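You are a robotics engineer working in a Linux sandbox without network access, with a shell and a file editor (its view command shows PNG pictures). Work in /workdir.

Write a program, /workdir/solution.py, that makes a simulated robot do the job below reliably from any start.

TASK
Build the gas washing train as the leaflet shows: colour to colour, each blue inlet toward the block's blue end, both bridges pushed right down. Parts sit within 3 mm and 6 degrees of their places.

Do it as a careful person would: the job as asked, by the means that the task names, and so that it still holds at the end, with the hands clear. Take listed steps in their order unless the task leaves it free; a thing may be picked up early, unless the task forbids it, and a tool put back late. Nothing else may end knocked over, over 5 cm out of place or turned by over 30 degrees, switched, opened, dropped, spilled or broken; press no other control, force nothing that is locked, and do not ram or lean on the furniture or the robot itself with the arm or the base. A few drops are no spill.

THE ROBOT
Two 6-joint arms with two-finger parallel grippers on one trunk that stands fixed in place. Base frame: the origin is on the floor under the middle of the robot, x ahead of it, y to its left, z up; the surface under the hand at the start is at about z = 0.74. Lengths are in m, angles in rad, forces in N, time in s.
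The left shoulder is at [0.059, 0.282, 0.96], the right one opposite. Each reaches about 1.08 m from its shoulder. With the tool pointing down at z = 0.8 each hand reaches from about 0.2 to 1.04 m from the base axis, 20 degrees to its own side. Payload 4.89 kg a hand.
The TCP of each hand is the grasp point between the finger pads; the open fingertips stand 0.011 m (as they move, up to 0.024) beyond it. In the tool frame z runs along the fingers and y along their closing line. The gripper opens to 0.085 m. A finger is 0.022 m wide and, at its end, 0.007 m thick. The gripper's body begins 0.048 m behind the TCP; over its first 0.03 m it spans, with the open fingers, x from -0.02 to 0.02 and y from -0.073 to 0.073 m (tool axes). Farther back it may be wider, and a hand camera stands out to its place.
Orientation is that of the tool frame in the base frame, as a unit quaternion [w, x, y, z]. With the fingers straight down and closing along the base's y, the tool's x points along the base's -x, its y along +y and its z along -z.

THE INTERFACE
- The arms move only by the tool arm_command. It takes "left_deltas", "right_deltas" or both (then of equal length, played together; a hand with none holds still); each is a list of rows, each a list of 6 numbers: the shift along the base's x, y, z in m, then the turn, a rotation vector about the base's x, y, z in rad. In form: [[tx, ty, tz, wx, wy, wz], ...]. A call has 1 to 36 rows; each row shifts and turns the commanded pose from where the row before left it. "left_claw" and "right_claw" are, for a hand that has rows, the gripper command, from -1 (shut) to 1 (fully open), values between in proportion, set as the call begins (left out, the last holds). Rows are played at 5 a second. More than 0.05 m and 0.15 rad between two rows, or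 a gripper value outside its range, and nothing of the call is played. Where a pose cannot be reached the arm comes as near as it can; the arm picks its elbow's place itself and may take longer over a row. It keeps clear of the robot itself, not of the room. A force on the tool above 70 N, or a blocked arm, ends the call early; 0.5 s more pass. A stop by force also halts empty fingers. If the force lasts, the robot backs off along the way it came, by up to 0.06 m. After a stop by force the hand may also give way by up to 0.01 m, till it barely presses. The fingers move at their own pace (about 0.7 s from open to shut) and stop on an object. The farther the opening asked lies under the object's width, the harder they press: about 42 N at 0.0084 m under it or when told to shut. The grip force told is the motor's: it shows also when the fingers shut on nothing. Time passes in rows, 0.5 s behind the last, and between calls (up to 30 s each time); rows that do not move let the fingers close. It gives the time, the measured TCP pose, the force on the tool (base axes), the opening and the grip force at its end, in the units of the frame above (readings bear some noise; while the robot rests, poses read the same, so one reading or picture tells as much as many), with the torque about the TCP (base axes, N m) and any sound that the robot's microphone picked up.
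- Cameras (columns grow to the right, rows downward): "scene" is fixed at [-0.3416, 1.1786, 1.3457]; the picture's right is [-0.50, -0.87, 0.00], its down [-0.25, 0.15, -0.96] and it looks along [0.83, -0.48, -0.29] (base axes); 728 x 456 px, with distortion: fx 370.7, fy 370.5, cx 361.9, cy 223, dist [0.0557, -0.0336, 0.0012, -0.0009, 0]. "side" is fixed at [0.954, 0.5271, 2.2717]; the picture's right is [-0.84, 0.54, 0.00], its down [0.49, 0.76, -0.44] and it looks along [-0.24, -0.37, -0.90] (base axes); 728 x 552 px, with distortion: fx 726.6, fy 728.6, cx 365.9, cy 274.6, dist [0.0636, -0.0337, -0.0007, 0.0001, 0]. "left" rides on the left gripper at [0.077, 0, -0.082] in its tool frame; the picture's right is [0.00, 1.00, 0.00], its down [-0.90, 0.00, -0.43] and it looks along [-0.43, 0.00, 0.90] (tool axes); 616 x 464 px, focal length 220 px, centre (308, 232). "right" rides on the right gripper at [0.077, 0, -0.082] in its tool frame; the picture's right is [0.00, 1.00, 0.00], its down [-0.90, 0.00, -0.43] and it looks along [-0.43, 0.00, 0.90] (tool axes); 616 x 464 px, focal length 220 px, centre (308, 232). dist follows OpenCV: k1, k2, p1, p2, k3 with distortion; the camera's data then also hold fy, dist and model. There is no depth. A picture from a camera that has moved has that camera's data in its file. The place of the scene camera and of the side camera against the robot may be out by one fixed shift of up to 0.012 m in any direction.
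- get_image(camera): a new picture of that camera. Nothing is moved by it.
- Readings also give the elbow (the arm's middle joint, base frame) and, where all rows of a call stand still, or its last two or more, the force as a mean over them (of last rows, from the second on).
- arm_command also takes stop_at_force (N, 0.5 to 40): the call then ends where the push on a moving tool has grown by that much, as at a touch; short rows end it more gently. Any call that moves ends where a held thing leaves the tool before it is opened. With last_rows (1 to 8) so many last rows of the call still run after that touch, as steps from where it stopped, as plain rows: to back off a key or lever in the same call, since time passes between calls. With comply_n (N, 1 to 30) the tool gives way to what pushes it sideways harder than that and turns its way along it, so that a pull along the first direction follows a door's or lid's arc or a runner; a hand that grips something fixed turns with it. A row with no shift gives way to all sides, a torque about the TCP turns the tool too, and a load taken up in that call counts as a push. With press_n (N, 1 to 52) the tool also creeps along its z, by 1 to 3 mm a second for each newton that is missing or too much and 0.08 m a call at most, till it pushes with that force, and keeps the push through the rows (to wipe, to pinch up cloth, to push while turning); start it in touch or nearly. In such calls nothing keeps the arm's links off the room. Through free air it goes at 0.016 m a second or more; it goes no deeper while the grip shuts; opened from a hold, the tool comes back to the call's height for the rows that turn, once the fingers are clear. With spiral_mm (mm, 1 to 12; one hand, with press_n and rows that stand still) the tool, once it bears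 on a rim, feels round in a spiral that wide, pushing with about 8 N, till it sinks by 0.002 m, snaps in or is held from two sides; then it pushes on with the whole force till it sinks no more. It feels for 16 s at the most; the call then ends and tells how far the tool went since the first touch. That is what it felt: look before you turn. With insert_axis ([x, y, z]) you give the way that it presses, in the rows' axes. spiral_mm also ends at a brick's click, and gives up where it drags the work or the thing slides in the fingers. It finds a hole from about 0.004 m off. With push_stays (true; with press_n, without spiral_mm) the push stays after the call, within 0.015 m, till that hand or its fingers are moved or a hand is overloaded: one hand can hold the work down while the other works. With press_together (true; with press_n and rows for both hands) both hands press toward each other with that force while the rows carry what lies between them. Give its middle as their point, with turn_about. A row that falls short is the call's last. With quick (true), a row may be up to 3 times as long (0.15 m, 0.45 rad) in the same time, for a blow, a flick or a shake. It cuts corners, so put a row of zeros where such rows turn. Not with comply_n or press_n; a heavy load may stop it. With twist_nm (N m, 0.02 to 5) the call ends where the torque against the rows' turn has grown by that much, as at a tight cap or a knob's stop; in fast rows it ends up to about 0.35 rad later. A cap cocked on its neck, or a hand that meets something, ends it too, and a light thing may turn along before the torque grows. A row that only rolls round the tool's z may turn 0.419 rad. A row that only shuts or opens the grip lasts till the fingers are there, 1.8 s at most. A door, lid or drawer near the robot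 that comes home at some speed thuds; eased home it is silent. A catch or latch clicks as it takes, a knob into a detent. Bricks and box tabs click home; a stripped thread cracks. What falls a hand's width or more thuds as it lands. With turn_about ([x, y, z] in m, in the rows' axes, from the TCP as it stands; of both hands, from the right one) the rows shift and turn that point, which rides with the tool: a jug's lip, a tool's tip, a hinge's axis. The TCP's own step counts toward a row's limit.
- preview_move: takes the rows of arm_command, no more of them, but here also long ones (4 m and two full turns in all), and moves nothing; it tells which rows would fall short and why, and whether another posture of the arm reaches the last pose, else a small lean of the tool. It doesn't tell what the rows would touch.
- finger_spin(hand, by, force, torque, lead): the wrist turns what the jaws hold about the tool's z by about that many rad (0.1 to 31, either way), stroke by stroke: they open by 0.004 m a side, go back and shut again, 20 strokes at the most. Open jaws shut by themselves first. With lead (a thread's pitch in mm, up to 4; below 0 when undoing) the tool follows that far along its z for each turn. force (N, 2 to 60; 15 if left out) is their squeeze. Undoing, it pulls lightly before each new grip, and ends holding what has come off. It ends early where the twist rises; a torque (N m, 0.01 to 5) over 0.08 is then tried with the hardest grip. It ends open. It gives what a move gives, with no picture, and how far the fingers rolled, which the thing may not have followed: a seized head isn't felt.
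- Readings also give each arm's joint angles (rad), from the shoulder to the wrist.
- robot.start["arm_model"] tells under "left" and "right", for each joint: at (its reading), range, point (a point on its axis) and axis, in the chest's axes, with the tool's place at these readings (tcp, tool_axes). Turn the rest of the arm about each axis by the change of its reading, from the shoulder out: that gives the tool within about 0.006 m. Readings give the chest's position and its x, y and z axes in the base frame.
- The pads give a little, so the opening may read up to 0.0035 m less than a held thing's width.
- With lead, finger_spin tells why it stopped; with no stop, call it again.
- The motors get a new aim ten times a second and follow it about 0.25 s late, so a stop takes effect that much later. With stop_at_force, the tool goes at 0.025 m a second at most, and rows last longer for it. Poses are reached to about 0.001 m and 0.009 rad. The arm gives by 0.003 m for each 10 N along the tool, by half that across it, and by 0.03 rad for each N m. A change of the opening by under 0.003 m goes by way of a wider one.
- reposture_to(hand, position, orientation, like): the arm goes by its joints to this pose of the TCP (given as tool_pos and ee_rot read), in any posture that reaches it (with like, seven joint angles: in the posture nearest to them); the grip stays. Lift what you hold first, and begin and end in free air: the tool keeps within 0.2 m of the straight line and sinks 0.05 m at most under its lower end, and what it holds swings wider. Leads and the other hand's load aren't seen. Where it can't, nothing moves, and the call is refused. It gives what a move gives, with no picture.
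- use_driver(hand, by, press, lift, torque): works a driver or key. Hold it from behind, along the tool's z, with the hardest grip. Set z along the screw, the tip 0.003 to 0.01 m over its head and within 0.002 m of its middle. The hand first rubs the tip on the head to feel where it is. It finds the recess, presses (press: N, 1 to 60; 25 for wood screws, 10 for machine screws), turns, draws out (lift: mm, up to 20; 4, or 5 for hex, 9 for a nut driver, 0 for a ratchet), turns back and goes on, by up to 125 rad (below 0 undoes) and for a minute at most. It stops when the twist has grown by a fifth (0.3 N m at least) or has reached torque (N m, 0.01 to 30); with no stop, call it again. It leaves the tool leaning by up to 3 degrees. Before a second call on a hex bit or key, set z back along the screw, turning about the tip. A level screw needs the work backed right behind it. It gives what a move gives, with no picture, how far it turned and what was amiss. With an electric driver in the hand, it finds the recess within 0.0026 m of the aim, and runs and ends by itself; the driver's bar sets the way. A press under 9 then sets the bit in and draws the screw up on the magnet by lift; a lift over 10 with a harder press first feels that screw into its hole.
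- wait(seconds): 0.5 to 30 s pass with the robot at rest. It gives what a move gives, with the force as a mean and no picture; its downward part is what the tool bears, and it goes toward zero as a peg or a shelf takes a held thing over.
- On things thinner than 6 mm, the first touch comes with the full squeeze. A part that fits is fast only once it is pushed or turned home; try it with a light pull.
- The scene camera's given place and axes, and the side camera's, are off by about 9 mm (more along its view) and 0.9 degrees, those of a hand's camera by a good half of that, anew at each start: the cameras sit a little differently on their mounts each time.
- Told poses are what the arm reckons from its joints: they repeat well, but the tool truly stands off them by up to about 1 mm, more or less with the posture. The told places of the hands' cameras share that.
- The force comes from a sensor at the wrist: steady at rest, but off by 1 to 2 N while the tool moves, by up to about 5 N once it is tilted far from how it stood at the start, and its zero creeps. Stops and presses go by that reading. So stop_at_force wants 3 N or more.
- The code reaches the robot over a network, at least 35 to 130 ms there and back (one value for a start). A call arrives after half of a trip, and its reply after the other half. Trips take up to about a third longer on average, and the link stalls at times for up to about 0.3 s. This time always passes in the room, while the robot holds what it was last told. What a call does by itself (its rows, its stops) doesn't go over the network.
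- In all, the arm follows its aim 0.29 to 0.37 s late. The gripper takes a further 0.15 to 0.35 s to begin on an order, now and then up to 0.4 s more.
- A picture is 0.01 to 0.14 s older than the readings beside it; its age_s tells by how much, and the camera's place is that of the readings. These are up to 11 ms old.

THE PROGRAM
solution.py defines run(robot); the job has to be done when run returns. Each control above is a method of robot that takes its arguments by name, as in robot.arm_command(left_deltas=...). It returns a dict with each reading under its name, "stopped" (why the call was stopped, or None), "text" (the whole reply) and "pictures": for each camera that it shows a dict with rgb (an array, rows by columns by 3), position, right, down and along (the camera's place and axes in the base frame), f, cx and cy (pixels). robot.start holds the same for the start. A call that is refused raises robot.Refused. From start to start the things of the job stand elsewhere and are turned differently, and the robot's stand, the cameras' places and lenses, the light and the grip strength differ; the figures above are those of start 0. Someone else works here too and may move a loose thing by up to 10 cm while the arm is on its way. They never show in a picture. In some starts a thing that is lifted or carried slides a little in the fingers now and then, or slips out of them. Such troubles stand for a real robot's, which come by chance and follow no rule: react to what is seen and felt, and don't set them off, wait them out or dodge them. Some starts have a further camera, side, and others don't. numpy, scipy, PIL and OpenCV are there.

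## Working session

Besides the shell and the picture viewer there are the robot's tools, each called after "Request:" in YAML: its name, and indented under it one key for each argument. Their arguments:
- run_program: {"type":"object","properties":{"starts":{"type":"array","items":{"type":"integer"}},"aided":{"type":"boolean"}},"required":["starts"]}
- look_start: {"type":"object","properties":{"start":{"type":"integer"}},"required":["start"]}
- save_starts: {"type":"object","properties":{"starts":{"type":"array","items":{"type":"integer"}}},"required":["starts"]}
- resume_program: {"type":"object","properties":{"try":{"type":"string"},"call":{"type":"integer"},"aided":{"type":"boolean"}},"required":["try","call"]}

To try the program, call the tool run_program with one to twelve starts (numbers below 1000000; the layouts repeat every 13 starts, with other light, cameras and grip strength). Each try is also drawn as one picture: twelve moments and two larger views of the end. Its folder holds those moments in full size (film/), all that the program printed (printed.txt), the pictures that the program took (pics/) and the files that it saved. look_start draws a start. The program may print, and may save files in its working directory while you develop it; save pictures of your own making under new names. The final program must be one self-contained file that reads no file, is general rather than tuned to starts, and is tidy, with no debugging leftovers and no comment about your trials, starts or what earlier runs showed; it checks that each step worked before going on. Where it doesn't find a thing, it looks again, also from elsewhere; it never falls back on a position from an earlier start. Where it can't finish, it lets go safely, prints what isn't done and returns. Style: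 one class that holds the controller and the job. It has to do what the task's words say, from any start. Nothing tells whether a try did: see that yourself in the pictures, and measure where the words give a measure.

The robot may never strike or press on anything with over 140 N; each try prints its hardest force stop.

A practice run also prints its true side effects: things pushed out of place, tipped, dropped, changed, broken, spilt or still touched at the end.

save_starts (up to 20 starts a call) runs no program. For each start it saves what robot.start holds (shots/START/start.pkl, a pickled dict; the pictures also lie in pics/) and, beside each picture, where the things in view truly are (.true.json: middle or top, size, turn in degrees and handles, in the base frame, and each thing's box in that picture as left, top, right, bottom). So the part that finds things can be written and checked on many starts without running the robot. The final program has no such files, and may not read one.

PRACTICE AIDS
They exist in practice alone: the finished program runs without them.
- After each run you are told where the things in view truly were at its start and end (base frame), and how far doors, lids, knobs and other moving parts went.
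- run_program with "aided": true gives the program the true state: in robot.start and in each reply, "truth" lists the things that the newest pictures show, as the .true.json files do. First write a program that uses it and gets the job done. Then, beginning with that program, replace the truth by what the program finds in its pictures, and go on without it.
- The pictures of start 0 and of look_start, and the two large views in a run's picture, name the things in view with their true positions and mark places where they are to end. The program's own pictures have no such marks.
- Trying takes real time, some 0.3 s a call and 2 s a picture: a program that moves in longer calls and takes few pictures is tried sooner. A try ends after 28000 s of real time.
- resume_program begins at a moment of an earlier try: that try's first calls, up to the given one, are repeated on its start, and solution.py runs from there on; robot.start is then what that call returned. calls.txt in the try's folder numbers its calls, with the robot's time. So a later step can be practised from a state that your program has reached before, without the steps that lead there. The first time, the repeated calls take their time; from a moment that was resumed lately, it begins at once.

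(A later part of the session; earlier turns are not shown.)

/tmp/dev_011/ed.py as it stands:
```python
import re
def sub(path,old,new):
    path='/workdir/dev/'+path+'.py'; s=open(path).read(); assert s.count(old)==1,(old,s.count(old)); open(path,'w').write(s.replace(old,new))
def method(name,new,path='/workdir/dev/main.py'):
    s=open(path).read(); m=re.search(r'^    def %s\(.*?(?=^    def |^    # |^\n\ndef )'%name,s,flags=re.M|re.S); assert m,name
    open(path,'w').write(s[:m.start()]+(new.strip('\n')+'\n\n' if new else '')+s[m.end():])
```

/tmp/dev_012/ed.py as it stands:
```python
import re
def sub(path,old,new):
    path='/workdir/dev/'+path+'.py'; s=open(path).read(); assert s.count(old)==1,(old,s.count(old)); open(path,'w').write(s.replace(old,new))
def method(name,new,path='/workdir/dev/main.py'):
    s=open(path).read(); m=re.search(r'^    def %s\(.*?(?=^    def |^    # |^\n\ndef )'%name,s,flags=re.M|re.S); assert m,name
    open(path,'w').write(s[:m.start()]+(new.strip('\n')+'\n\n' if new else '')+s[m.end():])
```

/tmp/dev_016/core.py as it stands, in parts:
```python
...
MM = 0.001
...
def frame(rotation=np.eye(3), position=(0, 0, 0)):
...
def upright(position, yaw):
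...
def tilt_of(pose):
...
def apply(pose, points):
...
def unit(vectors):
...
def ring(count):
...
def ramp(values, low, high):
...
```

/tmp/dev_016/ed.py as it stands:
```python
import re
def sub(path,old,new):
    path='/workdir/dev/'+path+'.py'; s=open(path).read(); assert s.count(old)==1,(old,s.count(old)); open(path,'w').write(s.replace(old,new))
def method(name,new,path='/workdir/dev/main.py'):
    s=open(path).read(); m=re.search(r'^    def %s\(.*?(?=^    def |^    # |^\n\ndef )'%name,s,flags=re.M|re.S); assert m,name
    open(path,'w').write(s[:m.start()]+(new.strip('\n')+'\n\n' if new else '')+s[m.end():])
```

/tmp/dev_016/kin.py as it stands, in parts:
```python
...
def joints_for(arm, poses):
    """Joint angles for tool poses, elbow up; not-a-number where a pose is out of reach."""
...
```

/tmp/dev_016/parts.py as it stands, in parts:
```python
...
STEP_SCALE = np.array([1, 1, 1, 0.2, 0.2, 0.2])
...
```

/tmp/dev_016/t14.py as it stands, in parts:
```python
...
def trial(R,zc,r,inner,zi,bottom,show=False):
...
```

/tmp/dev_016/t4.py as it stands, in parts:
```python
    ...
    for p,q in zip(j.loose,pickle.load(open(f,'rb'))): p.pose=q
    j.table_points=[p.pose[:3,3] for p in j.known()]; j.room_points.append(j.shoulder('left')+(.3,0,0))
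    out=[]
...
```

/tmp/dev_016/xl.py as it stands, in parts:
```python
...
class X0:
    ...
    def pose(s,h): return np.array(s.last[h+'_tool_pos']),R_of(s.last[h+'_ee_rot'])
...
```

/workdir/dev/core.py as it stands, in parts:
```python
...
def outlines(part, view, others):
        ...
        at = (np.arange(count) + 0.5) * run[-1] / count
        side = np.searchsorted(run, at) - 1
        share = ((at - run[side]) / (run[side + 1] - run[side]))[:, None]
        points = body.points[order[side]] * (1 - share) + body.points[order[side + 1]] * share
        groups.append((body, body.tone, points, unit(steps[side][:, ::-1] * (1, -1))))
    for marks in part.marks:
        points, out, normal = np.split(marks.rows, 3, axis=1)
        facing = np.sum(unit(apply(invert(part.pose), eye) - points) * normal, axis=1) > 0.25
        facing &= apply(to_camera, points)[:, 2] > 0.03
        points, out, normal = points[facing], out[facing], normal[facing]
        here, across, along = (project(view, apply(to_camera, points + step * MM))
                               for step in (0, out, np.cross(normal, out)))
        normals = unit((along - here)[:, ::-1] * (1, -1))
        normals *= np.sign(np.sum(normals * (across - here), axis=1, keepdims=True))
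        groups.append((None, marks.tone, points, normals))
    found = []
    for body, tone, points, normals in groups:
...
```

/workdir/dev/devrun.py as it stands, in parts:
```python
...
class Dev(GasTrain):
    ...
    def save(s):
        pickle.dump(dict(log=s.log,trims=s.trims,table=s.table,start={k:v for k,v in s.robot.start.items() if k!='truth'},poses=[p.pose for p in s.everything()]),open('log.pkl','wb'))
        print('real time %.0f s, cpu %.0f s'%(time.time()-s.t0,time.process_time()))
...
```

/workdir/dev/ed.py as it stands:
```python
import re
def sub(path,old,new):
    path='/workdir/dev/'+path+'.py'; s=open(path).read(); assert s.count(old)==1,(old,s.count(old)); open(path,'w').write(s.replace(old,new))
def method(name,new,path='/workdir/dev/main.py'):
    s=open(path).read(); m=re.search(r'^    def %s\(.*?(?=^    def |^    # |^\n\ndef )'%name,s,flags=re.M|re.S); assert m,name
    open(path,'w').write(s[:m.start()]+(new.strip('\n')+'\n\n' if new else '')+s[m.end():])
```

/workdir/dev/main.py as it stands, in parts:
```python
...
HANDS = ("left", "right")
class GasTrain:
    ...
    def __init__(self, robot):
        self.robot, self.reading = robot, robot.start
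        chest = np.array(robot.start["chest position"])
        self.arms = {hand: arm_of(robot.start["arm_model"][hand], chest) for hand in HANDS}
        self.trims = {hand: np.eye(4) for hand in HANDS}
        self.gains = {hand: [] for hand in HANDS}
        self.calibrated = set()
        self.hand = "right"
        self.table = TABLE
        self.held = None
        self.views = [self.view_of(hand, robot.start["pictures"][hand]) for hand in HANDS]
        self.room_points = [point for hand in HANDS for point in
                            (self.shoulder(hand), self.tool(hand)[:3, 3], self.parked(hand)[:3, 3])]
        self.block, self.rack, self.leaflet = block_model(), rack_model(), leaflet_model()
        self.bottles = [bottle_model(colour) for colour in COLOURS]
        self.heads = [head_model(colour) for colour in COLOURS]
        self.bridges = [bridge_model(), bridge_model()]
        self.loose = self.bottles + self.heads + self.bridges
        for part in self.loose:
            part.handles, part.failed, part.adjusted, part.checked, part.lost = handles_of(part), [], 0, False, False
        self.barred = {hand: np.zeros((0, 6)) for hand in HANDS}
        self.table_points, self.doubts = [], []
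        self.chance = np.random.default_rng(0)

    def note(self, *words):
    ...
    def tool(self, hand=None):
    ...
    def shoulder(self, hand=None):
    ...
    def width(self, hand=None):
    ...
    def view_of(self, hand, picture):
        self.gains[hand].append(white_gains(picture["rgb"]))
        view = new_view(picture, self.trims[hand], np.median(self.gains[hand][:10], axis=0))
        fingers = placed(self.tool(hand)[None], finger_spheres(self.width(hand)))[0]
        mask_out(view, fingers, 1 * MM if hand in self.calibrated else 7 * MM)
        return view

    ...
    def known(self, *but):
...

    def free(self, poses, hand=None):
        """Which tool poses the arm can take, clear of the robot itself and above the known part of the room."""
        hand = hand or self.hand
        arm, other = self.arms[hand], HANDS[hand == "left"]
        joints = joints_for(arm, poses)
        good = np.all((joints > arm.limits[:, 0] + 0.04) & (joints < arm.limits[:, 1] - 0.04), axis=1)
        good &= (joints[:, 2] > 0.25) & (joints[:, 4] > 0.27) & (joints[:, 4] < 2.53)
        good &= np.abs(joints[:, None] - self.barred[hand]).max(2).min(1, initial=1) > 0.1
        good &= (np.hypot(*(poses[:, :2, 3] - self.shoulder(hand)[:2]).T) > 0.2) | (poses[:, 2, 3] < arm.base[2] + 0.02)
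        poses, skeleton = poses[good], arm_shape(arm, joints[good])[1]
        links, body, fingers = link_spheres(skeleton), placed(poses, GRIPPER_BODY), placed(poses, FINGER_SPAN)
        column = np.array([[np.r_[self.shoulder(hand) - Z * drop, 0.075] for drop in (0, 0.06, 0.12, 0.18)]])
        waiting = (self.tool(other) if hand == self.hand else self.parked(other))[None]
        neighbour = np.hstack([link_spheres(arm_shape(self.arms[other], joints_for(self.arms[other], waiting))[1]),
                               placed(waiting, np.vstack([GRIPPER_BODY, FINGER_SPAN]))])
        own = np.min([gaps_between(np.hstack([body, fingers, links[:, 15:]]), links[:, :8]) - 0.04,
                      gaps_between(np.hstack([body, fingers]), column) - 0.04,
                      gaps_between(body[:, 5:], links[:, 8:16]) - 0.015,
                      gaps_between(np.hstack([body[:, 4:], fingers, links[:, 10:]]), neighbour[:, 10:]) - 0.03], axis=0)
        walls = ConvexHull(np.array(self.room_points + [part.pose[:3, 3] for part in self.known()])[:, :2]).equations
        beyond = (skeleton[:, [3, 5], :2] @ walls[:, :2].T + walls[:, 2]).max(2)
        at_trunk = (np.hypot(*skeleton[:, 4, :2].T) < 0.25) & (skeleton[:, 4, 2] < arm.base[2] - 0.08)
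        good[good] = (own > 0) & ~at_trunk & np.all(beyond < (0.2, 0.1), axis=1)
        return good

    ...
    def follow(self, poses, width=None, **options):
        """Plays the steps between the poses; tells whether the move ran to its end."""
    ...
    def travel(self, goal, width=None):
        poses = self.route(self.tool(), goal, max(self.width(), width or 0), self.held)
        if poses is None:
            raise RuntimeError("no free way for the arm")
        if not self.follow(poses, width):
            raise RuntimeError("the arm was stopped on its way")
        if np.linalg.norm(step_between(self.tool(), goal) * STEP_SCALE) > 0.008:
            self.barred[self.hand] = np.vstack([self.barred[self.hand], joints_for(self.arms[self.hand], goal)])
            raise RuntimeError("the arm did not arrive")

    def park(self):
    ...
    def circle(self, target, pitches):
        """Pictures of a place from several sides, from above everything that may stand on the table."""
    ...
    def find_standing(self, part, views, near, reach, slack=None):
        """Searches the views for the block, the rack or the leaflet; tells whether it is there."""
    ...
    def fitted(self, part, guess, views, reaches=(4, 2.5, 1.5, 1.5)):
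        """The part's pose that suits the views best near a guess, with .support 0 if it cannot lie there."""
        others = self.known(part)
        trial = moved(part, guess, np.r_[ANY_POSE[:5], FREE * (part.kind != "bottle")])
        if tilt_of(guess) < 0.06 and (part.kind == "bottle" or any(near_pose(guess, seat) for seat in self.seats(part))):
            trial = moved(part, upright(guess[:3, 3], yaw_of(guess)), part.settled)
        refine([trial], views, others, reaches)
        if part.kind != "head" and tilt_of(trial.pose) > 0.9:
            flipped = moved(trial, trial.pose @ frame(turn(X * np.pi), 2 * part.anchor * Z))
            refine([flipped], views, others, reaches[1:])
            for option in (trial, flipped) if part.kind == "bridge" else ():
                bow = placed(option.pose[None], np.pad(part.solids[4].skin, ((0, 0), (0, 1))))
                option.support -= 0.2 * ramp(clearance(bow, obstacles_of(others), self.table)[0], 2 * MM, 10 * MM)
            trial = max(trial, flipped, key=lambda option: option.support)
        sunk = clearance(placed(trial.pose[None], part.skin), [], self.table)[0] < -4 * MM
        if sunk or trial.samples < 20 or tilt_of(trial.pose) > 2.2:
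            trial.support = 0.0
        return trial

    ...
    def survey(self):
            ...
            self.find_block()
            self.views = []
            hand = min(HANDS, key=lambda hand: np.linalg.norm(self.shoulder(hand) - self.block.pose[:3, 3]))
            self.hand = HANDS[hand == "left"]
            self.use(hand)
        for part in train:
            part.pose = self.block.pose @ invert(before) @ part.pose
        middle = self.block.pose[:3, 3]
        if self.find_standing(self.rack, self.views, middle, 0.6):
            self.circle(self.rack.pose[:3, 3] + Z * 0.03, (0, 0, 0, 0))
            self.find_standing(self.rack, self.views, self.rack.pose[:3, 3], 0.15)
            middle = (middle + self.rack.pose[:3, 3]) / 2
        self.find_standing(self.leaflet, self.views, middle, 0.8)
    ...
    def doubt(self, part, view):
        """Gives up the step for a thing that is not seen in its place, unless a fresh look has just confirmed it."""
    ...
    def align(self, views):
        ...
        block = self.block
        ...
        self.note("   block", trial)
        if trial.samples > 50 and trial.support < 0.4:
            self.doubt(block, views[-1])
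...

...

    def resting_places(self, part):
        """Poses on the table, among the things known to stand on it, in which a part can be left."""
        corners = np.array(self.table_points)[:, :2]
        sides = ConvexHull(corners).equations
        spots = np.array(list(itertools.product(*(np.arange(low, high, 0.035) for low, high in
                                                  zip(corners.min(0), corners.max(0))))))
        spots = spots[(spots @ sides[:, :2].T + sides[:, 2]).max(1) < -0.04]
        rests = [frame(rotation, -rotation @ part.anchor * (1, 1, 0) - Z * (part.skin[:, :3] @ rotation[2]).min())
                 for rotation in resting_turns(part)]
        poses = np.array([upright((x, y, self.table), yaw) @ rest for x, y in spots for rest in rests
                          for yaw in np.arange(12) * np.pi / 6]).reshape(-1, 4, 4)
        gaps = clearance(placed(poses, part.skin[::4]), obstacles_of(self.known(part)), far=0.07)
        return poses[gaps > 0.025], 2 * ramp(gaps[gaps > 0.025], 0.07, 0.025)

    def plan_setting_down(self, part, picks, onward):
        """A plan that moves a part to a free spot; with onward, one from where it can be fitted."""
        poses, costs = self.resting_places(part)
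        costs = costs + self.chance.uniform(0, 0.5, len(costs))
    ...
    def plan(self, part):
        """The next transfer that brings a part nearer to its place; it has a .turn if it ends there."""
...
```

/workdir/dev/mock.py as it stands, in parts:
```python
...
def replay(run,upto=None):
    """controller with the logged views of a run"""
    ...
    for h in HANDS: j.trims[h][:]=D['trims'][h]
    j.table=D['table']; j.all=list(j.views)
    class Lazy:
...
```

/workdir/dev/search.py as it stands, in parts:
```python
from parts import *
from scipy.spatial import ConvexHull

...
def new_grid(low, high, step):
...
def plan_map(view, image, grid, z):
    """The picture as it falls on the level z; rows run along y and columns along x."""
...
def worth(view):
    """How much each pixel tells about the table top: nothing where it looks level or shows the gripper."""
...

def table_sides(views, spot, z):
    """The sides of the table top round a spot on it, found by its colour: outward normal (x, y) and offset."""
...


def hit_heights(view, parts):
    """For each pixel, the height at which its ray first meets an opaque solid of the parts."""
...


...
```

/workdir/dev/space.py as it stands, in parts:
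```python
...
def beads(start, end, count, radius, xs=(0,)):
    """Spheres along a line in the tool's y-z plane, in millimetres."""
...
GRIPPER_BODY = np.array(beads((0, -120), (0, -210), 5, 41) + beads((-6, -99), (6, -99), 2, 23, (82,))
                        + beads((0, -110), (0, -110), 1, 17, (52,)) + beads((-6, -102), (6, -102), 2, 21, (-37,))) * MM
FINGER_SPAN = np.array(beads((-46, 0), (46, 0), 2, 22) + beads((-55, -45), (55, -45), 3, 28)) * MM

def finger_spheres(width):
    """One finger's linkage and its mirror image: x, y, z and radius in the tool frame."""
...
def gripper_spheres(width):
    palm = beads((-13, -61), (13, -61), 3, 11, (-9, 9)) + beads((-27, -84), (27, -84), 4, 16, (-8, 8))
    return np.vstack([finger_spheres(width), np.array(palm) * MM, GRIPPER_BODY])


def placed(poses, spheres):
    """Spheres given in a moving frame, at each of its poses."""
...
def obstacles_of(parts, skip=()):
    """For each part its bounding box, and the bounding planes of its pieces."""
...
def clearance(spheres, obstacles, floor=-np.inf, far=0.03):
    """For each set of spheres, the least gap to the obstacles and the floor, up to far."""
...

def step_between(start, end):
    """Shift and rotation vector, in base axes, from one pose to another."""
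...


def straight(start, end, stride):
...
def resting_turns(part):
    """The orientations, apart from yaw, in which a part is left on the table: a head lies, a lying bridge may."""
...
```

View /workdir/v/a.png

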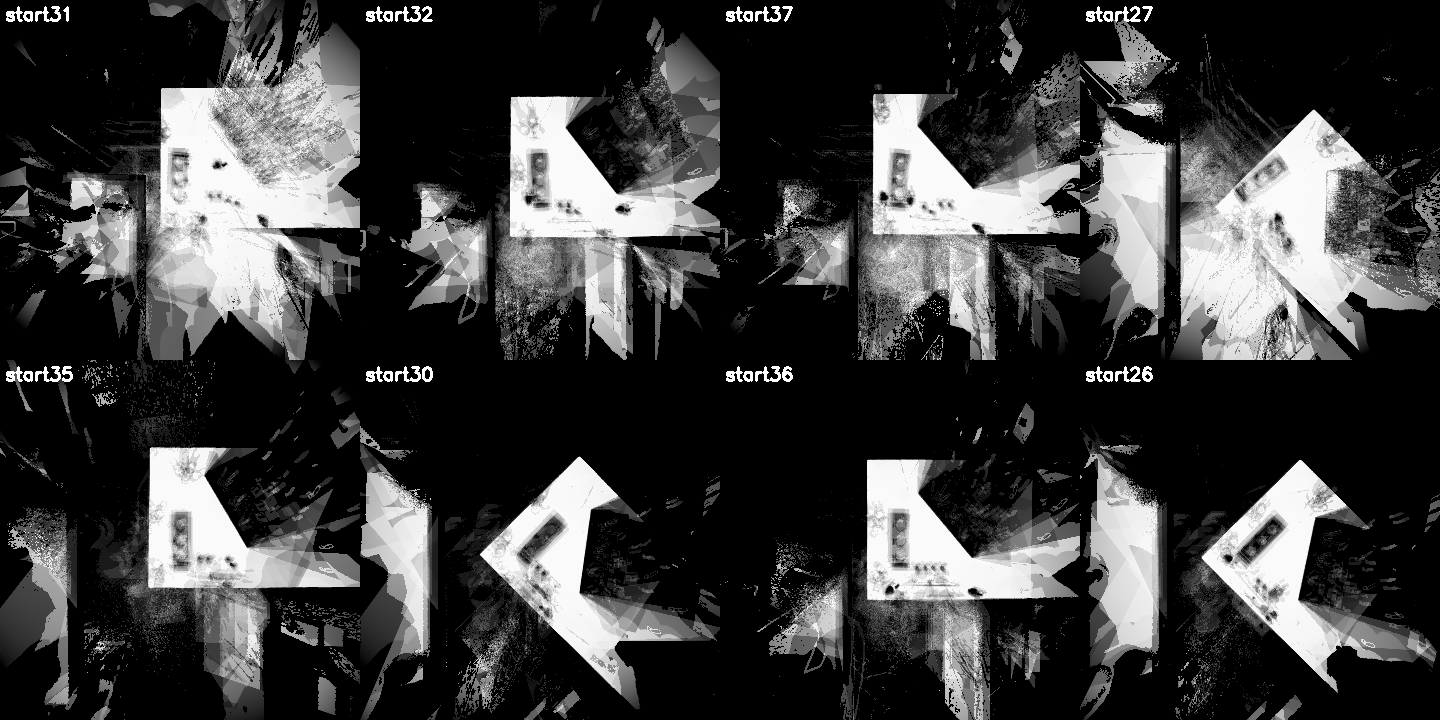

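```bash
cd /workdir; python3 - <<'E'
import re
s=open('dev/search.py').read()
a=s.index('def table_sides'); b=s.index('def hit_heights(')
s=s[:a]+'''def table_sides(views, things, z):
    """The four sides of the blue table top round the things on it: outward normal (x, y) and offset."""
    middle = things.mean(0)
    grid = new_grid(middle - 1, middle + 1, 5 * MM)
    shares = np.array([plan_map(view, worth(view), grid, z) for view in views])
    blues = np.array([plan_map(view, view.image @ np.float32([-1, 0, 1]) / (view.image.sum(2) + 10), grid, z)
                      for view in views])
    blue = np.sum(blues * shares, axis=0) / (shares.sum(0) + 0.01)
    blue = np.clip(blue / np.quantile(blue[160:240, 160:240], 0.8), 0, 1)
    slopes = np.dstack(np.gradient(blue)[::-1])
    rows, columns = np.nonzero((np.linalg.norm(slopes, axis=2) > 0.1) & (ndimage.minimum_filter(shares.sum(0), 5) > 0.9))
    places, slopes = grid.low + np.c_[columns, rows] * grid.step, slopes[rows, columns]
    lines = []
    for normal in ring(360)[:, :2]:
        first = (things[:, :2] @ normal).max()
        drops = -slopes @ normal * ramp(np.abs(unit(slopes) @ normal), 0.9, 0.97)
        votes, offsets = np.histogram(places @ normal, 200, (first, first + 1), weights=drops)
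        votes = np.convolve(votes, (0.5, 1, 0.5), "same")
        lines.append((*normal, -offsets[np.argmax(votes)] - 2.5 * MM, votes.max()))
    lines = np.reshape(lines, (4, 90, 4))
    return lines[:, np.argmax(lines[..., 3].sum(0))]


'''+s[b:]
s=s.replace('from parts import *\nfrom scipy.spatial import ConvexHull','from parts import *')
open('dev/search.py','w').write(s)
E
cat > dev/t32.py <<'E'
import sys; sys.path.insert(0,'dev')
from mock import *
np.set_printoptions(precision=2,suppress=True,linewidth=200)
for run in sys.argv[1:]:
    n=15 if run>='017' else 12
    j=replay(run,n); views=j.all[3 if run>'008' else 2:n]; t=time.time(); S=table_sides(views,np.array([p.pose[:3,3] for p in (j.block,j.rack,j.leaflet) if p.pose is not None]),.74); t=time.time()-t
    a=np.degrees(np.arctan2(S[:,1],S[:,0])); order=np.argsort((a+100)%360); S=S[order]   # wall, far, front, near
    print(run,'%.1f'%a[order][0],'size %.3f %.2f'%(-S[0,2]-S[2,2],-S[1,2]-S[3,2]),S[:,3].round(),'%.1fs'%t)
E
python3 dev/t32.py 017_start{35,30,31,32,36,37,26,27} 016_start34 007_start{0,1,2,3,4,5,6,7,8,9,10,11} | sed 's/  */ /g'
```

```text
017_start35 -90.0 size 0.688 0.85 [48. 1. 79. 81.] 0.3s
017_start30 -45.0 size 0.698 0.84 [ 44. 3. 100. 88.] 0.3s
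017_start31 -90.0 size 0.693 0.82 [39. 6. 89. 83.] 0.3s
017_start32 -90.0 size 0.696 0.81 [48. 2. 73. 82.] 0.3s
017_start36 -90.0 size 0.692 0.83 [44. 4. 59. 91.] 0.3s
017_start37 -90.0 size 0.702 0.81 [32. 5. 84. 77.] 0.3s
017_start26 -45.0 size 0.697 0.76 [ 45. 3. 91. 108.] 0.3s
017_start27 -45.0 size 0.695 0.88 [47. 5. 84. 94.] 0.3s
016_start34 -45.0 size 0.695 0.67 [41. 2. 96. 73.] 0.2s
007_start0 -45.0 size 0.692 0.79 [ 37. 2. 90. 107.] 0.2s
007_start1 -45.0 size 0.696 0.76 [64. 4. 90. 85.] 0.2s
007_start2 -45.0 size 0.696 0.45 [ 49. 9. 101. 89.] 0.2s
007_start3 -45.0 size 0.694 0.86 [ 39. 3. 86. 105.] 0.2s
007_start4 -45.0 size 0.699 0.85 [40. 4. 87. 88.] 0.2s
007_start5 -90.0 size 0.693 0.79 [43. 5. 80. 70.] 0.2s
007_start6 -90.0 size 0.695 0.82 [50. 6. 80. 83.] 0.2s
007_start7 -90.0 size 0.695 0.77 [53. 2. 89. 90.] 0.2s
007_start8 -45.0 size 0.685 0.66 [39. 2. 91. 72.] 0.2s
007_start9 -90.0 size 0.688 0.78 [ 52. 1. 101. 88.] 0.3s
007_start10 -90.0 size 0.701 0.85 [47. 4. 70. 88.] 0.3s
007_start11 -90.0 size 0.697 0.86 [38. 9. 73. 77.] 0.3s
```

```bash
cd /workdir; python3 dev/t25.py 500 150 3 017_start31:50=0 017_start36:57=0,58=0; for s in 30 31 32 36 37 26 27; do grep "  block" runs/017_start$s/notes.txt | sed 's/.*sup //; s/>//' | awk -F/ '$1<0.75&&$2>15{printf "%s/%s ",$1,$2}'; echo; done
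```

```text
0.48/25 0.25/79 0.29/83 0.33/49 
0.57/35 0.64/36 0.60/30 0.70/67 0.59/29 
0.56/41 0.53/34 0.20/55 0.63/59 0.50/56 0.62/39 
0.49/37 0.54/41 0.51/37 0.42/36 

0.55/29 0.58/31 
```

View /workdir/v/a.png

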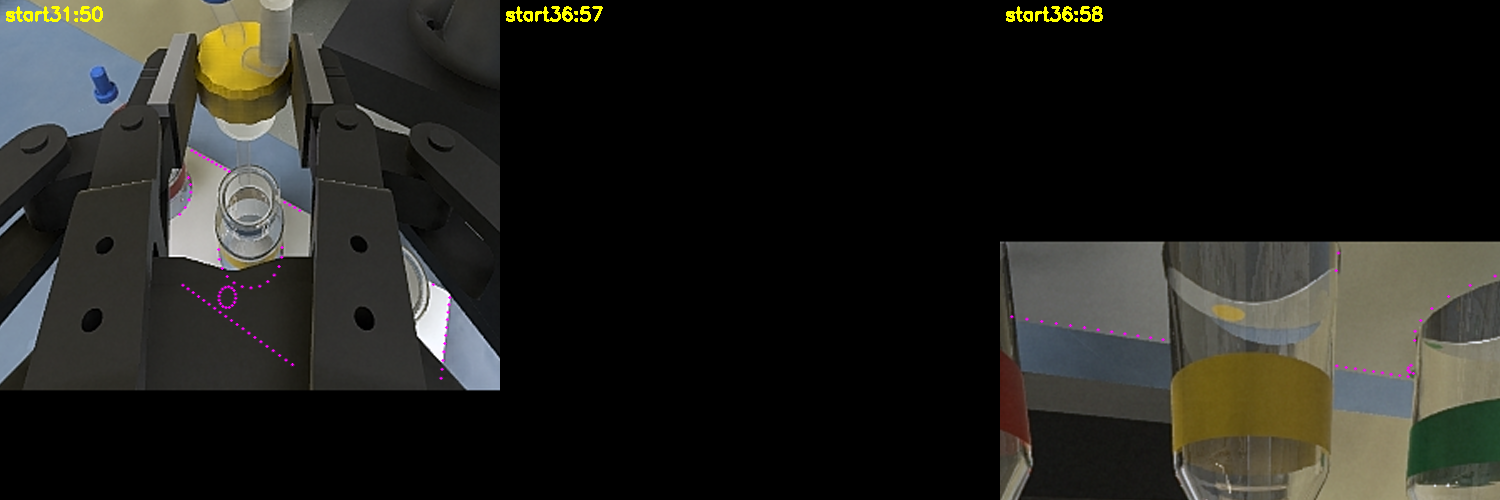

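```bash
cd /workdir; python3 - <<'E'
import sys; sys.path.insert(0,'/workdir/dev')
from ed import *
sub('search','''    lines = np.reshape(lines, (4, 90, 4))
    return lines[:, np.argmax(lines[..., 3].sum(0))]
''','''    lines = np.reshape(lines, (4, 90, 4))
    sides = lines[:, np.argmax(lines[..., 3].sum(0))]
    return sides[sides[:, 3] > 18, :3]
''')
sub('search','"""The four sides of the blue table top round the things on it: outward normal (x, y) and offset."""','"""The sides of the blue table top that are seen round the things on it: outward normal (x, y) and offset."""')
sub('core','facing &= apply(to_camera, points)[:, 2] > 0.03','facing &= apply(to_camera, points)[:, 2] > 0.075')
sub('space','''    palm = beads((-13, -61), (13, -61), 3, 11, (-9, 9)) + beads((-27, -84), (27, -84), 4, 16, (-8, 8))
    return np.vstack([finger_spheres(width), np.array(palm) * MM, GRIPPER_BODY])''','''    return np.vstack([finger_spheres(width), PALM, GRIPPER_BODY])''')
sub('space','FINGER_SPAN =','PALM = np.array(beads((-13, -61), (13, -61), 3, 11, (-9, 9)) + beads((-27, -84), (27, -84), 4, 16, (-8, 8))) * MM\nFINGER_SPAN =')
sub('space','def step_between(','''def beyond(points, sides):
    """How far points lie outside each of these lines in the plan."""
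    return points[..., :2] @ sides[:, :2].T + sides[:, 2]


def step_between(''')
sub('main','fingers = placed(self.tool(hand)[None], finger_spheres(self.width(hand)))[0]','fingers = placed(self.tool(hand)[None], np.vstack([finger_spheres(self.width(hand)), PALM]))[0]')
sub('main','trial.samples > 50 and trial.support < 0.4:','trial.samples > 50 and trial.support < 0.35:')
sub('main','''        self.table_points, self.doubts = [], []
''','''        self.table_points, self.doubts, self.sides = [], [], np.zeros((0, 3))
''')
sub('main','''    def free(self, poses, hand=None):''','''    def in_room(self, skeleton, spheres):
        """Which postures keep near the things and the robot, and off what may stand beside the table.

        A side of the table that faces away from the robot counts as a wall. Where the table runs on out of sight,
        the arm goes no farther along beside it than the things stand."""
        things = np.array(self.table_points + [part.pose[:3, 3] for part in self.known()]).reshape(-1, 3)
        hull = ConvexHull(np.vstack([self.room_points, things])[:, :2]).equations
        good = np.all(beyond(skeleton[:, [3, 5]], hull).max(2) < (0.2, 0.1), axis=1)
        outside = beyond(spheres, self.sides) + spheres[..., 3:] > -4 * MM
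        walls = np.all(beyond(np.array([self.shoulder(hand) for hand in HANDS]), self.sides) < 0, axis=0)
        good &= ~outside[..., walls].any((1, 2))
        if len(self.sides) == 3:
            onward = -self.sides[:, :2].sum(0)
            too_far = spheres[..., :2] @ onward + spheres[..., 3] > (things[:, :2] @ onward).max() + 0.07
            good &= ~np.any(too_far & outside.any(2), axis=1)
        return good

    def free(self, poses, hand=None):''')
sub('main','''        walls = ConvexHull(np.array(self.room_points + [part.pose[:3, 3] for part in self.known()])[:, :2]).equations
        beyond = (skeleton[:, [3, 5], :2] @ walls[:, :2].T + walls[:, 2]).max(2)
''','')
sub('main','good[good] = (own > 0) & ~at_trunk & np.all(beyond < (0.2, 0.1), axis=1)','good[good] = (own > 0) & ~at_trunk & self.in_room(skeleton, np.hstack([links[:, 8:], body, fingers]))')
sub('main','''        if not self.follow(poses, width):
            raise RuntimeError("the arm was stopped on its way")
        if np.linalg.norm(step_between(self.tool(), goal) * STEP_SCALE) > 0.008:
            self.barred[self.hand] = np.vstack([self.barred[self.hand], joints_for(self.arms[self.hand], goal)])
            raise RuntimeError("the arm did not arrive")
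''','''        stopped = not self.follow(poses, width)
        misses = np.linalg.norm(step_between(self.tool(), poses) * STEP_SCALE, axis=1)
        if stopped and self.held and self.width() < self.held.width - 4 * MM:
            raise RuntimeError(f"the {self.held.part.name} has left the fingers")
        if stopped or misses[-1] > 0.008:
            self.barred[self.hand] = np.vstack([self.barred[self.hand], joints_for(self.arms[self.hand], goal)])
            back = poses[np.argmin(misses)::-1][:4]
            self.follow(np.vstack([straight(self.tool(), back[0], 0.03), back[1:]]))
            raise RuntimeError("the arm did not arrive")
''')
sub('main','''        if self.find_standing(self.rack, self.views, middle, 0.6):
            self.circle(''','''        found = self.find_standing(self.rack, self.views, middle, 0.6)
        if len(self.sides) < 3:
            self.sides = table_sides(self.views, np.array([part.pose[:3, 3] for part in self.known()]), self.table)
            self.note("sides", self.sides.ravel() * 1000)
        if found:
            self.circle(''')
sub('main','''        if sunk or trial.samples < 20 or tilt_of(trial.pose) > 2.2:''','''        off_table = np.any(beyond(apply(trial.pose, part.anchor), self.sides) > 0.03)
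        if sunk or off_table or trial.samples < 20 or tilt_of(trial.pose) > 2.2:''')
method('resting_places','''
    def resting_places(self, part):
        """Poses on the table, near the things known to stand on it, in which a part can be left; and their costs."""
        corners = np.array(self.table_points)[:, :2]
        spread = 0.1 if len(self.sides) > 2 else -0.04
        spots = np.array(list(itertools.product(*map(np.arange, corners.min(0) - 0.1, corners.max(0) + 0.1, (0.035, 0.035)))))
        spots = spots[beyond(spots, ConvexHull(corners).equations).max(1) < spread]
        margins = -beyond(spots, self.sides).max(1, initial=-1)
        rests = [frame(rotation, -rotation @ part.anchor * (1, 1, 0) - Z * (part.skin[:, :3] @ rotation[2]).min())
                 for rotation in resting_turns(part)]
        poses = np.array([upright((x, y, self.table), yaw) @ rest for x, y in spots[margins > 0.07] for rest in rests
                          for yaw in np.arange(12) * np.pi / 6]).reshape(-1, 4, 4)
        gaps = clearance(placed(poses, part.skin[::4]), obstacles_of(self.known(part)), far=0.07)
        costs = 2 * ramp(gaps, 0.07, 0.025) + 4 * ramp(gaps, 0.025, 0.01) + np.linalg.norm((poses - part.pose)[:, :2, 3], axis=1)
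        costs += ramp(beyond(poses[:, :3, 3], self.sides).max(1, initial=-1), -0.14, -0.07)
        return poses[gaps > 0.01], costs[gaps > 0.01]
''')
sub('devrun',"pickle.dump(dict(log=s.log,","pickle.dump(dict(sides=s.sides,log=s.log,")
sub('mock',"j.table=D['table'];","j.table=D['table']; j.sides=D.get('sides',j.sides);")
sub('t4',"    j.table_points=","    j.sides=table_sides(V,np.array([j.block.pose[:3,3],j.rack.pose[:3,3]]),.74); assert len(j.sides)==3,j.sides\n    j.table_points=")
E
grep -n "leaves\|left the\|lost" runs/01*/notes.txt | cut -c1-260 | head -5
(python3 dev/t4.py 0 1 2 3 4 5 > /tmp/a.txt 2>&1 & python3 dev/t4.py 6 7 8 9 10 11 > /tmp/b.txt 2>&1; wait); cat /tmp/a.txt /tmp/b.txt | sed 's/.bo r c0.5 l0.0 w42+16 | //g'
```

```text
runs/011_start12/notes.txt:103:[135 p50 t338]   move 4 6 [0.3935, -0.5034, 0.9839] F [0.1, -1.1, -1.1] w 0 stopped in row 4 (right hand): the held thing left the tool 
runs/012_start0/notes.txt:87:[165 p78 t411]   move 16 None [0.5554, -0.1443, 0.896] F [1.1, -1.0, -0.6] w 0 stopped in row 14 (right hand): the held thing left the tool 
runs/012_start3/notes.txt:104:[133 p54 t335]   move 23 12 [0.4326, 0.0074, 0.8409] F [0.3, 0.4, 0.4] w 0 stopped in row 16 (right hand): the held thing left the tool 
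L 0 rhe~ r c5.9 l2/2 w8+16 14s | rhe r c3.4 l15/75 w34+16 turn | yhe r c2.6 l14/65 w34+16 turn | ghe~ r c4.9 l9/9 w8+16 8s | ghe r c2.3 l37/45 w34+16 turn | bbr r c2.5 l33/30 w9+16 | bbr r c4.8 l3/75 w15+16 12s
L 1 ybo r c0.5 l0/0 w42+16 5s | gbo r c0.5 l0/0 w42+16 4s | rhe~ r c4.4 l4/4 w24+16 10s | rhe r c2.4 l15/75 w34+16 | yhe r c1.3 l0/0 w34+16 | ghe~ r c7.7 l8/17 w6+16 9s | ghe r c2.5 l58/24 w34+16 | bbr r c0.5 l10/10 w9+16 | bbr r c0.5 l10/10 w9+16 3s
L 2 rhe r c2.4 l6/75 w34+16 | yhe r c1.2 l0/0 w34+16 | ghe r c3.1 l12/75 w34+16 turn | bbr r c0.5 l10/10 w9+16 | bbr r c1.1 l21/20 w9+16
L 3 rhe r c1.0 l1/0 w34+16 | yhe r c2.5 l27/55 w34+16 turn | ghe~ r c4.0 l8/9 w34+16 19s | ghe r c2.5 l17/65 w34+16 | bbr r c0.8 l19/20 w9+16 | bbr r c0.4 l1/0 w9+16
L 4 gbo r c0.5 l0/0 w42+16 4s | rhe r c4.5 l23/75 w34+8 6s | yhe r c1.5 l12/12 w34+16 | ghe r c1.2 l0/0 w34+16 | bbr r c0.5 l9/10 w9+16 4s | bbr r c2.5 l14/15 w15+16
L 5 gbo r c0.6 l12/12 w42+16 | rhe r c2.9 l16/75 w34+16 | yhe r c3.0 l10/75 w34+16 turn | ghe~ r c5.1 l17/17 w8+16 4s | ghe r c2.5 l27/55 w34+16 turn | bbr r c0.4 l1/0 w9+16 | bbr r c1.2 l32/30 w9+16
L 6 rhe r c4.3 l15/75 w34+16 turn | yhe r c3.4 l67/25 w8+16 6s | ghe r c3.3 l8/75 w34+16 turn | bbr r c0.5 l2/0 w9+16 | bbr r c1.4 l31/30 w9+16
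L 7 rhe r c1.6 l12/12 w34+16 | yhe r c2.8 l22/65 w34+16 3s | ghe r c1.3 l0/0 w34+16 | bbr r c0.6 l10/10 w9+16 3s | bbr r c1.1 l19/20 w9+16
L 8 rhe r c1.4 l33/45 w34+16 3s | yhe r c1.6 l37/45 w34+16 | ghe~ r c5.9 l38/40 w8+16 11s | ghe r c2.1 l47/35 w34+16 | bbr r c0.5 l9/10 w9+16 | bbr r c2.5 l23/23 w9+16
L 9 rbo r c0.6 l12/12 w42+16 | rhe~ l c6.4 l3/2 w6+16 24s | rhe r c3.3 l15/75 w34+16 turn | yhe r c1.5 l12/12 w34+16 | ghe r c1.2 l0/0 w34+16 | bbr r c0.5 l10/10 w9+16 | bbr r c2.9 l29/46 w9+16
L 10 rbo r c0.6 l12/12 w42+16 | rhe~ r c4.6 l5/5 w34+16 9s | rhe r c3.5 l16/75 w34+16 turn | yhe r c3.5 l15/75 w34+16 turn | ghe r c1.2 l0/0 w34+16 | bbr r c0.5 l10/10 w9+16 | bbr r c0.5 l10/10 w9+16
L 11 gbo r c0.6 l12/12 w42+16 4s | rhe r c3.5 l15/75 w34+16 | yhe r c4.3 l55/25 w8+16 4s | ghe r c4.1 l62/25 w8+16 13s | bbr r c0.5 l10/10 w9+16 3s | bbr r c2.0 l30/30 w9+16
```

```bash
cd /workdir; python3 dev/build.py dev
```

```text
1918 lines; longest 290
```

Request:
run_program:
  starts: [35,28,29,33,38,47,50,44]
  aided: true

```text
start 35: the program ran to its end; ended at 736 s after 300 calls; force stops 0; side effects: none; picture: runs/018_start35/film.png
truly, at the start (base frame, m): bottle block middle [0.646, -0.121, 0.757], turned -90.0 degrees; red banded gas bottle middle [0.669, -0.422, 0.792], turned 145.0 degrees; red bottle head middle [0.87, 0.089, 0.757], turned 90.0 degrees; yellow banded gas bottle middle [0.555, 0.016, 0.792], turned -138.0 degrees; yellow bottle head middle [0.736, 0.04, 0.823], turned -88.0 degrees; green banded gas bottle middle [0.533, -0.22, 0.792], turned -177.0 degrees; green bottle head middle [0.792, 0.042, 0.823], turned -88.0 degrees; glass bridge middle [0.756, -0.038, 0.781], turned 2.0 degrees; glass bridge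 middle [0.889, -0.015, 0.77], turned -132.0 degrees; head rack middle [0.794, 0.007, 0.79], turned -88.0 degrees; gas train leaflet middle [0.951, -0.315, 0.873], turned -121.0 degrees
truly, at the end (base frame, m): bottle block middle [0.646, -0.121, 0.757], turned -90.0 degrees; red banded gas bottle middle [0.647, -0.047, 0.801], turned 175.0 degrees; red bottle head middle [0.647, -0.047, 0.857], turned -89.0 degrees; yellow banded gas bottle middle [0.646, -0.123, 0.801], turned -33.0 degrees; yellow bottle head middle [0.646, -0.123, 0.837], turned -89.0 degrees; green banded gas bottle middle [0.647, -0.2, 0.801], turned -73.0 degrees; green bottle head middle [0.647, -0.2, 0.837], turned -91.0 degrees; glass bridge middle [0.647, -0.086, 0.915], turned 88.0 degrees; glass bridge middle [0.647, -0.162, 0.915], turned -88.0 degrees
Looking again: the bridge has slipped.
The gas washing train is built.
real time 1014 s, cpu 78 s

start 28: the program ran to its end; ended at 559 s after 227 calls; force stops 0; side effects: none; picture: runs/018_start28/film.png
truly, at the start (base frame, m): bottle block middle [0.652, -0.186, 0.757], turned -39.0 degrees; red banded gas bottle middle [0.627, -0.306, 0.792], turned 87.0 degrees; red bottle head middle [0.782, 0.15, 0.757], turned -131.0 degrees; yellow banded gas bottle middle [0.492, -0.027, 0.792], turned 62.0 degrees; yellow bottle head middle [0.557, 0.059, 0.823], turned -49.0 degrees; green banded gas bottle middle [0.462, -0.151, 0.792], turned -165.0 degrees; green bottle head middle [0.475, -0.103, 0.754], turned 96.0 degrees; glass bridge middle [0.621, 0.011, 0.781], turned 41.0 degrees; glass bridge middle [0.685, 0.09, 0.775], turned -154.0 degrees; head rack middle [0.622, 0.07, 0.79],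 turned -49.0 degrees; right hotplate plug middle [0.663, 0.494, 0.786], turned -45.0 degrees
truly, at the end (base frame, m): bottle block middle [0.652, -0.186, 0.757], turned -39.0 degrees; red banded gas bottle middle [0.594, -0.139, 0.801], turned -116.0 degrees; red bottle head middle [0.594, -0.139, 0.857], turned -37.0 degrees; yellow banded gas bottle middle [0.653, -0.188, 0.801], turned -142.0 degrees; yellow bottle head middle [0.653, -0.188, 0.837], turned -38.0 degrees; green banded gas bottle middle [0.713, -0.234, 0.801], turned -9.0 degrees; green bottle head middle [0.712, -0.234, 0.837], turned -39.0 degrees; glass bridge middle [0.624, -0.163, 0.915], turned -40.0 degrees; glass bridge middle [0.683, -0.211, 0.915], turned -39.0 degrees
The gas washing train is built.
real time 771 s, cpu 49 s

start 29: the program ran to its end; ended at 597 s after 258 calls; force stops 0; side effects: none; picture: runs/018_start29/film.png
truly, at the start (base frame, m): bottle block middle [0.582, -0.17, 0.757], turned 155.0 degrees; red banded gas bottle middle [0.796, -0.284, 0.792], turned -167.0 degrees; red bottle head middle [0.653, 0.126, 0.843], turned -45.0 degrees; yellow banded gas bottle middle [0.668, 0.218, 0.792], turned 31.0 degrees; yellow bottle head middle [0.466, 0.019, 0.755], turned -105.0 degrees; green banded gas bottle middle [0.441, -0.033, 0.792], turned -75.0 degrees; green bottle head middle [0.707, 0.205, 0.754], turned 3.0 degrees; glass bridge middle [0.629, 0.01, 0.775], turned 46.0 degrees; glass bridge middle [0.697, 0.059, 0.781], turned 45.0 degrees; head rack middle [0.638, 0.062, 0.79], turned -45.0 degrees; right hotplate plug middle [0.663, 0.494, 0.786], turned -45.0 degrees
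truly, at the end (base frame, m): bottle block middle [0.582, -0.17, 0.757], turned 155.0 degrees; red banded gas bottle middle [0.65, -0.202, 0.801], turned -176.0 degrees; red bottle head middle [0.65, -0.202, 0.857], turned 155.0 degrees; yellow banded gas bottle middle [0.58, -0.169, 0.801], turned 21.0 degrees; yellow bottle head middle [0.581, -0.169, 0.837], turned 153.0 degrees; green banded gas bottle middle [0.512, -0.137, 0.801], turned -85.0 degrees; green bottle head middle [0.512, -0.138, 0.837], turned 154.0 degrees; glass bridge middle [0.547, -0.153, 0.915], turned 158.0 degrees; glass bridge middle [0.615, -0.186, 0.915], turned 154.0 degrees
The gas washing train is built.
real time 801 s, cpu 61 s

start 33: the program ran to its end; ended at 549 s after 236 calls; force stops 0; side effects: none; picture: runs/018_start33/film.png
truly, at the start (base frame, m): bottle block middle [0.419, -0.572, 0.757], turned 85.0 degrees; red banded gas bottle middle [0.474, -0.766, 0.792], turned 55.0 degrees; red bottle head middle [0.651, -0.423, 0.843], turned -90.0 degrees; yellow banded gas bottle middle [0.418, -0.395, 0.792], turned 84.0 degrees; yellow bottle head middle [0.757, -0.503, 0.755], turned -167.0 degrees; green banded gas bottle middle [0.328, -0.39, 0.792], turned 101.0 degrees; green bottle head middle [0.595, -0.423, 0.823], turned -90.0 degrees; glass bridge middle [0.523, -0.481, 0.775], turned -29.0 degrees; glass bridge middle [0.66, -0.494, 0.775], turned 26.0 degrees; head rack middle [0.595, -0.458, 0.79], turned -90.0 degrees; gas train leaflet middle [0.758, -0.763, 0.873], turned -125.0 degrees; right hotplate plug middle [0.918, -0.17, 0.786], turned -90.0 degrees
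truly, at the end (base frame, m): bottle block middle [0.419, -0.572, 0.757], turned 85.0 degrees; red banded gas bottle middle [0.412, -0.646, 0.801], turned -25.0 degrees; red bottle head middle [0.412, -0.646, 0.857], turned 84.0 degrees; yellow banded gas bottle middle [0.42, -0.571, 0.801], turned 5.0 degrees; yellow bottle head middle [0.42, -0.572, 0.837], turned 84.0 degrees; green banded gas bottle middle [0.427, -0.495, 0.801], turned -24.0 degrees; green bottle head middle [0.427, -0.496, 0.837], turned 86.0 degrees; glass bridge middle [0.424, -0.534, 0.915], turned -95.0 degrees; glass bridge middle [0.416, -0.608, 0.915], turned 83.0 degrees; head rack middle [0.595, -0.458, 0.79], turned -90.0 degrees
The gas washing train is built.
real time 757 s, cpu 48 s

start 38: the program ran to its end; ended at 562 s after 233 calls; force stops 0; side effects: none; picture: runs/018_start38/film.png
truly, at the start (base frame, m): bottle block middle [0.394, -0.5, 0.757], turned -85.0 degrees; red banded gas bottle middle [0.299, -0.661, 0.792], turned -98.0 degrees; red bottle head middle [0.293, -0.352, 0.757], turned 162.0 degrees; yellow banded gas bottle middle [0.29, -0.59, 0.792], turned -158.0 degrees; yellow bottle head middle [0.651, -0.368, 0.806], turned 141.0 degrees; green banded gas bottle middle [0.307, -0.301, 0.792], turned -65.0 degrees; green bottle head middle [0.307, -0.387, 0.754], turned -41.0 degrees; glass bridge middle [0.505, -0.401, 0.781], turned 0.0 degrees; glass bridge middle [0.585, -0.401, 0.781], turned 0.0 degrees; head rack middle [0.545, -0.358, 0.79], turned -90.0 degrees
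truly, at the end (base frame, m): bottle block middle [0.394, -0.5, 0.757], turned -85.0 degrees; red banded gas bottle middle [0.389, -0.427, 0.801], turned 15.0 degrees; red bottle head middle [0.389, -0.427, 0.857], turned -86.0 degrees; yellow banded gas bottle middle [0.394, -0.503, 0.801], turned 42.0 degrees; yellow bottle head middle [0.394, -0.502, 0.837], turned -85.0 degrees; green banded gas bottle middle [0.4, -0.579, 0.801], turned 48.0 degrees; green bottle head middle [0.4, -0.578, 0.837], turned -86.0 degrees; glass bridge middle [0.397, -0.541, 0.915], turned -86.0 degrees; glass bridge middle [0.391, -0.465, 0.915], turned 94.0 degrees; head rack middle [0.545, -0.358, 0.79], turned -90.0 degrees
The gas washing train is built.
real time 778 s, cpu 57 s

start 47: the program ran to its end; ended at 704 s after 283 calls; force stops 0; side effects: none; picture: runs/018_start47/film.png
truly, at the start (base frame, m): bottle block middle [0.665, -0.213, 0.757], turned -54.0 degrees; red banded gas bottle middle [0.879, -0.356, 0.792], turned 30.0 degrees; red bottle head middle [0.49, -0.148, 0.756], turned 49.0 degrees; yellow banded gas bottle middle [0.563, -0.247, 0.792], turned 142.0 degrees; yellow bottle head middle [0.524, -0.053, 0.754], turned -44.0 degrees; green banded gas bottle middle [0.495, -0.211, 0.792], turned -5.0 degrees; green bottle head middle [0.838, 0.115, 0.754], turned 129.0 degrees; glass bridge middle [0.695, -0.065, 0.781], turned 40.0 degrees; glass bridge middle [0.732, 0.004, 0.775], turned 74.0 degrees; right hotplate plug middle [0.734, 0.423, 0.786], turned -45.0 degrees; head rack middle [0.698, -0.006, 0.79], turned -50.0 degrees
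truly, at the end (base frame, m): bottle block middle [0.665, -0.213, 0.757], turned -54.0 degrees; red banded gas bottle middle [0.621, -0.153, 0.801], turned -25.0 degrees; red bottle head middle [0.621, -0.153, 0.857], turned -53.0 degrees; yellow banded gas bottle middle [0.667, -0.214, 0.801], turned -77.0 degrees; yellow bottle head middle [0.667, -0.213, 0.837], turned -54.0 degrees; green banded gas bottle middle [0.711, -0.276, 0.801], turned 136.0 degrees; green bottle head middle [0.711, -0.275, 0.837], turned -55.0 degrees; glass bridge middle [0.645, -0.183, 0.915], turned -52.0 degrees; glass bridge middle [0.689, -0.244, 0.915], turned -54.0 degrees
Looking again: the green head has slipped.
The gas washing train is built.
real time 944 s, cpu 76 s

start 50: the program ran to its end; ended at 596 s after 254 calls; force stops 0; side effects: none; picture: runs/018_start50/film.png
truly, at the start (base frame, m): bottle block middle [0.377, -0.555, 0.757], turned -86.0 degrees; red banded gas bottle middle [0.296, -0.841, 0.792], turned -147.0 degrees; red bottle head middle [0.751, -0.327, 0.756], turned -71.0 degrees; yellow banded gas bottle middle [0.331, -0.358, 0.792], turned 153.0 degrees; yellow bottle head middle [0.291, -0.494, 0.753], turned 118.0 degrees; green banded gas bottle middle [0.28, -0.431, 0.792], turned -56.0 degrees; green bottle head middle [0.426, -0.44, 0.754], turned -142.0 degrees; glass bridge middle [0.509, -0.418, 0.775], turned -145.0 degrees; glass bridge middle [0.593, -0.441, 0.781], turned 4.0 degrees; head rack middle [0.55, -0.4, 0.79], turned -86.0 degrees
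truly, at the end (base frame, m): bottle block middle [0.377, -0.555, 0.757], turned -86.0 degrees; red banded gas bottle middle [0.371, -0.482, 0.801], turned 53.0 degrees; red bottle head middle [0.371, -0.481, 0.857], turned -84.0 degrees; yellow banded gas bottle middle [0.377, -0.556, 0.801], turned -93.0 degrees; yellow bottle head middle [0.377, -0.556, 0.837], turned -84.0 degrees; green banded gas bottle middle [0.383, -0.632, 0.801], turned 71.0 degrees; green bottle head middle [0.383, -0.632, 0.837], turned -87.0 degrees; glass bridge middle [0.381, -0.594, 0.915], turned 95.0 degrees; glass bridge middle [0.374, -0.519, 0.915], turned -86.0 degrees; head rack middle [0.55, -0.4, 0.79], turned -86.0 degrees
The gas washing train is built.
real time 820 s, cpu 59 s

start 44: the program ran to its end; ended at 625 s after 278 calls; force stops 0; side effects: none; picture: runs/018_start44/film.png
truly, at the start (base frame, m): bottle block middle [0.338, -0.527, 0.757], turned 93.0 degrees; red banded gas bottle middle [0.27, -0.727, 0.792], turned 178.0 degrees; red bottle head middle [0.518, -0.596, 0.756], turned -120.0 degrees; yellow banded gas bottle middle [0.415, -0.316, 0.792], turned 170.0 degrees; yellow bottle head middle [0.72, -0.35, 0.754], turned -55.0 degrees; green banded gas bottle middle [0.31, -0.36, 0.792], turned -90.0 degrees; green bottle head middle [0.467, -0.329, 0.754], turned 128.0 degrees; glass bridge middle [0.505, -0.451, 0.781], turned 0.0 degrees; glass bridge middle [0.592, -0.424, 0.775], turned 14.0 degrees; gas train leaflet middle [0.675, -0.702, 0.873], turned -128.0 degrees; head rack middle [0.545, -0.408, 0.79], turned -90.0 degrees
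truly, at the end (base frame, m): bottle block middle [0.338, -0.527, 0.757], turned 93.0 degrees; red banded gas bottle middle [0.341, -0.601, 0.801], turned 106.0 degrees; red bottle head middle [0.342, -0.602, 0.857], turned 92.0 degrees; yellow banded gas bottle middle [0.339, -0.525, 0.801], turned 98.0 degrees; yellow bottle head middle [0.338, -0.526, 0.837], turned 93.0 degrees; green banded gas bottle middle [0.334, -0.45, 0.801], turned -132.0 degrees; green bottle head middle [0.335, -0.45, 0.837], turned 92.0 degrees; glass bridge middle [0.34, -0.563, 0.915], turned 92.0 degrees; glass bridge middle [0.336, -0.488, 0.915], turned 93.0 degrees; head rack middle [0.545, -0.408, 0.79], turned -90.0 degrees
The gas washing train is built.
real time 841 s, cpu 57 s
```

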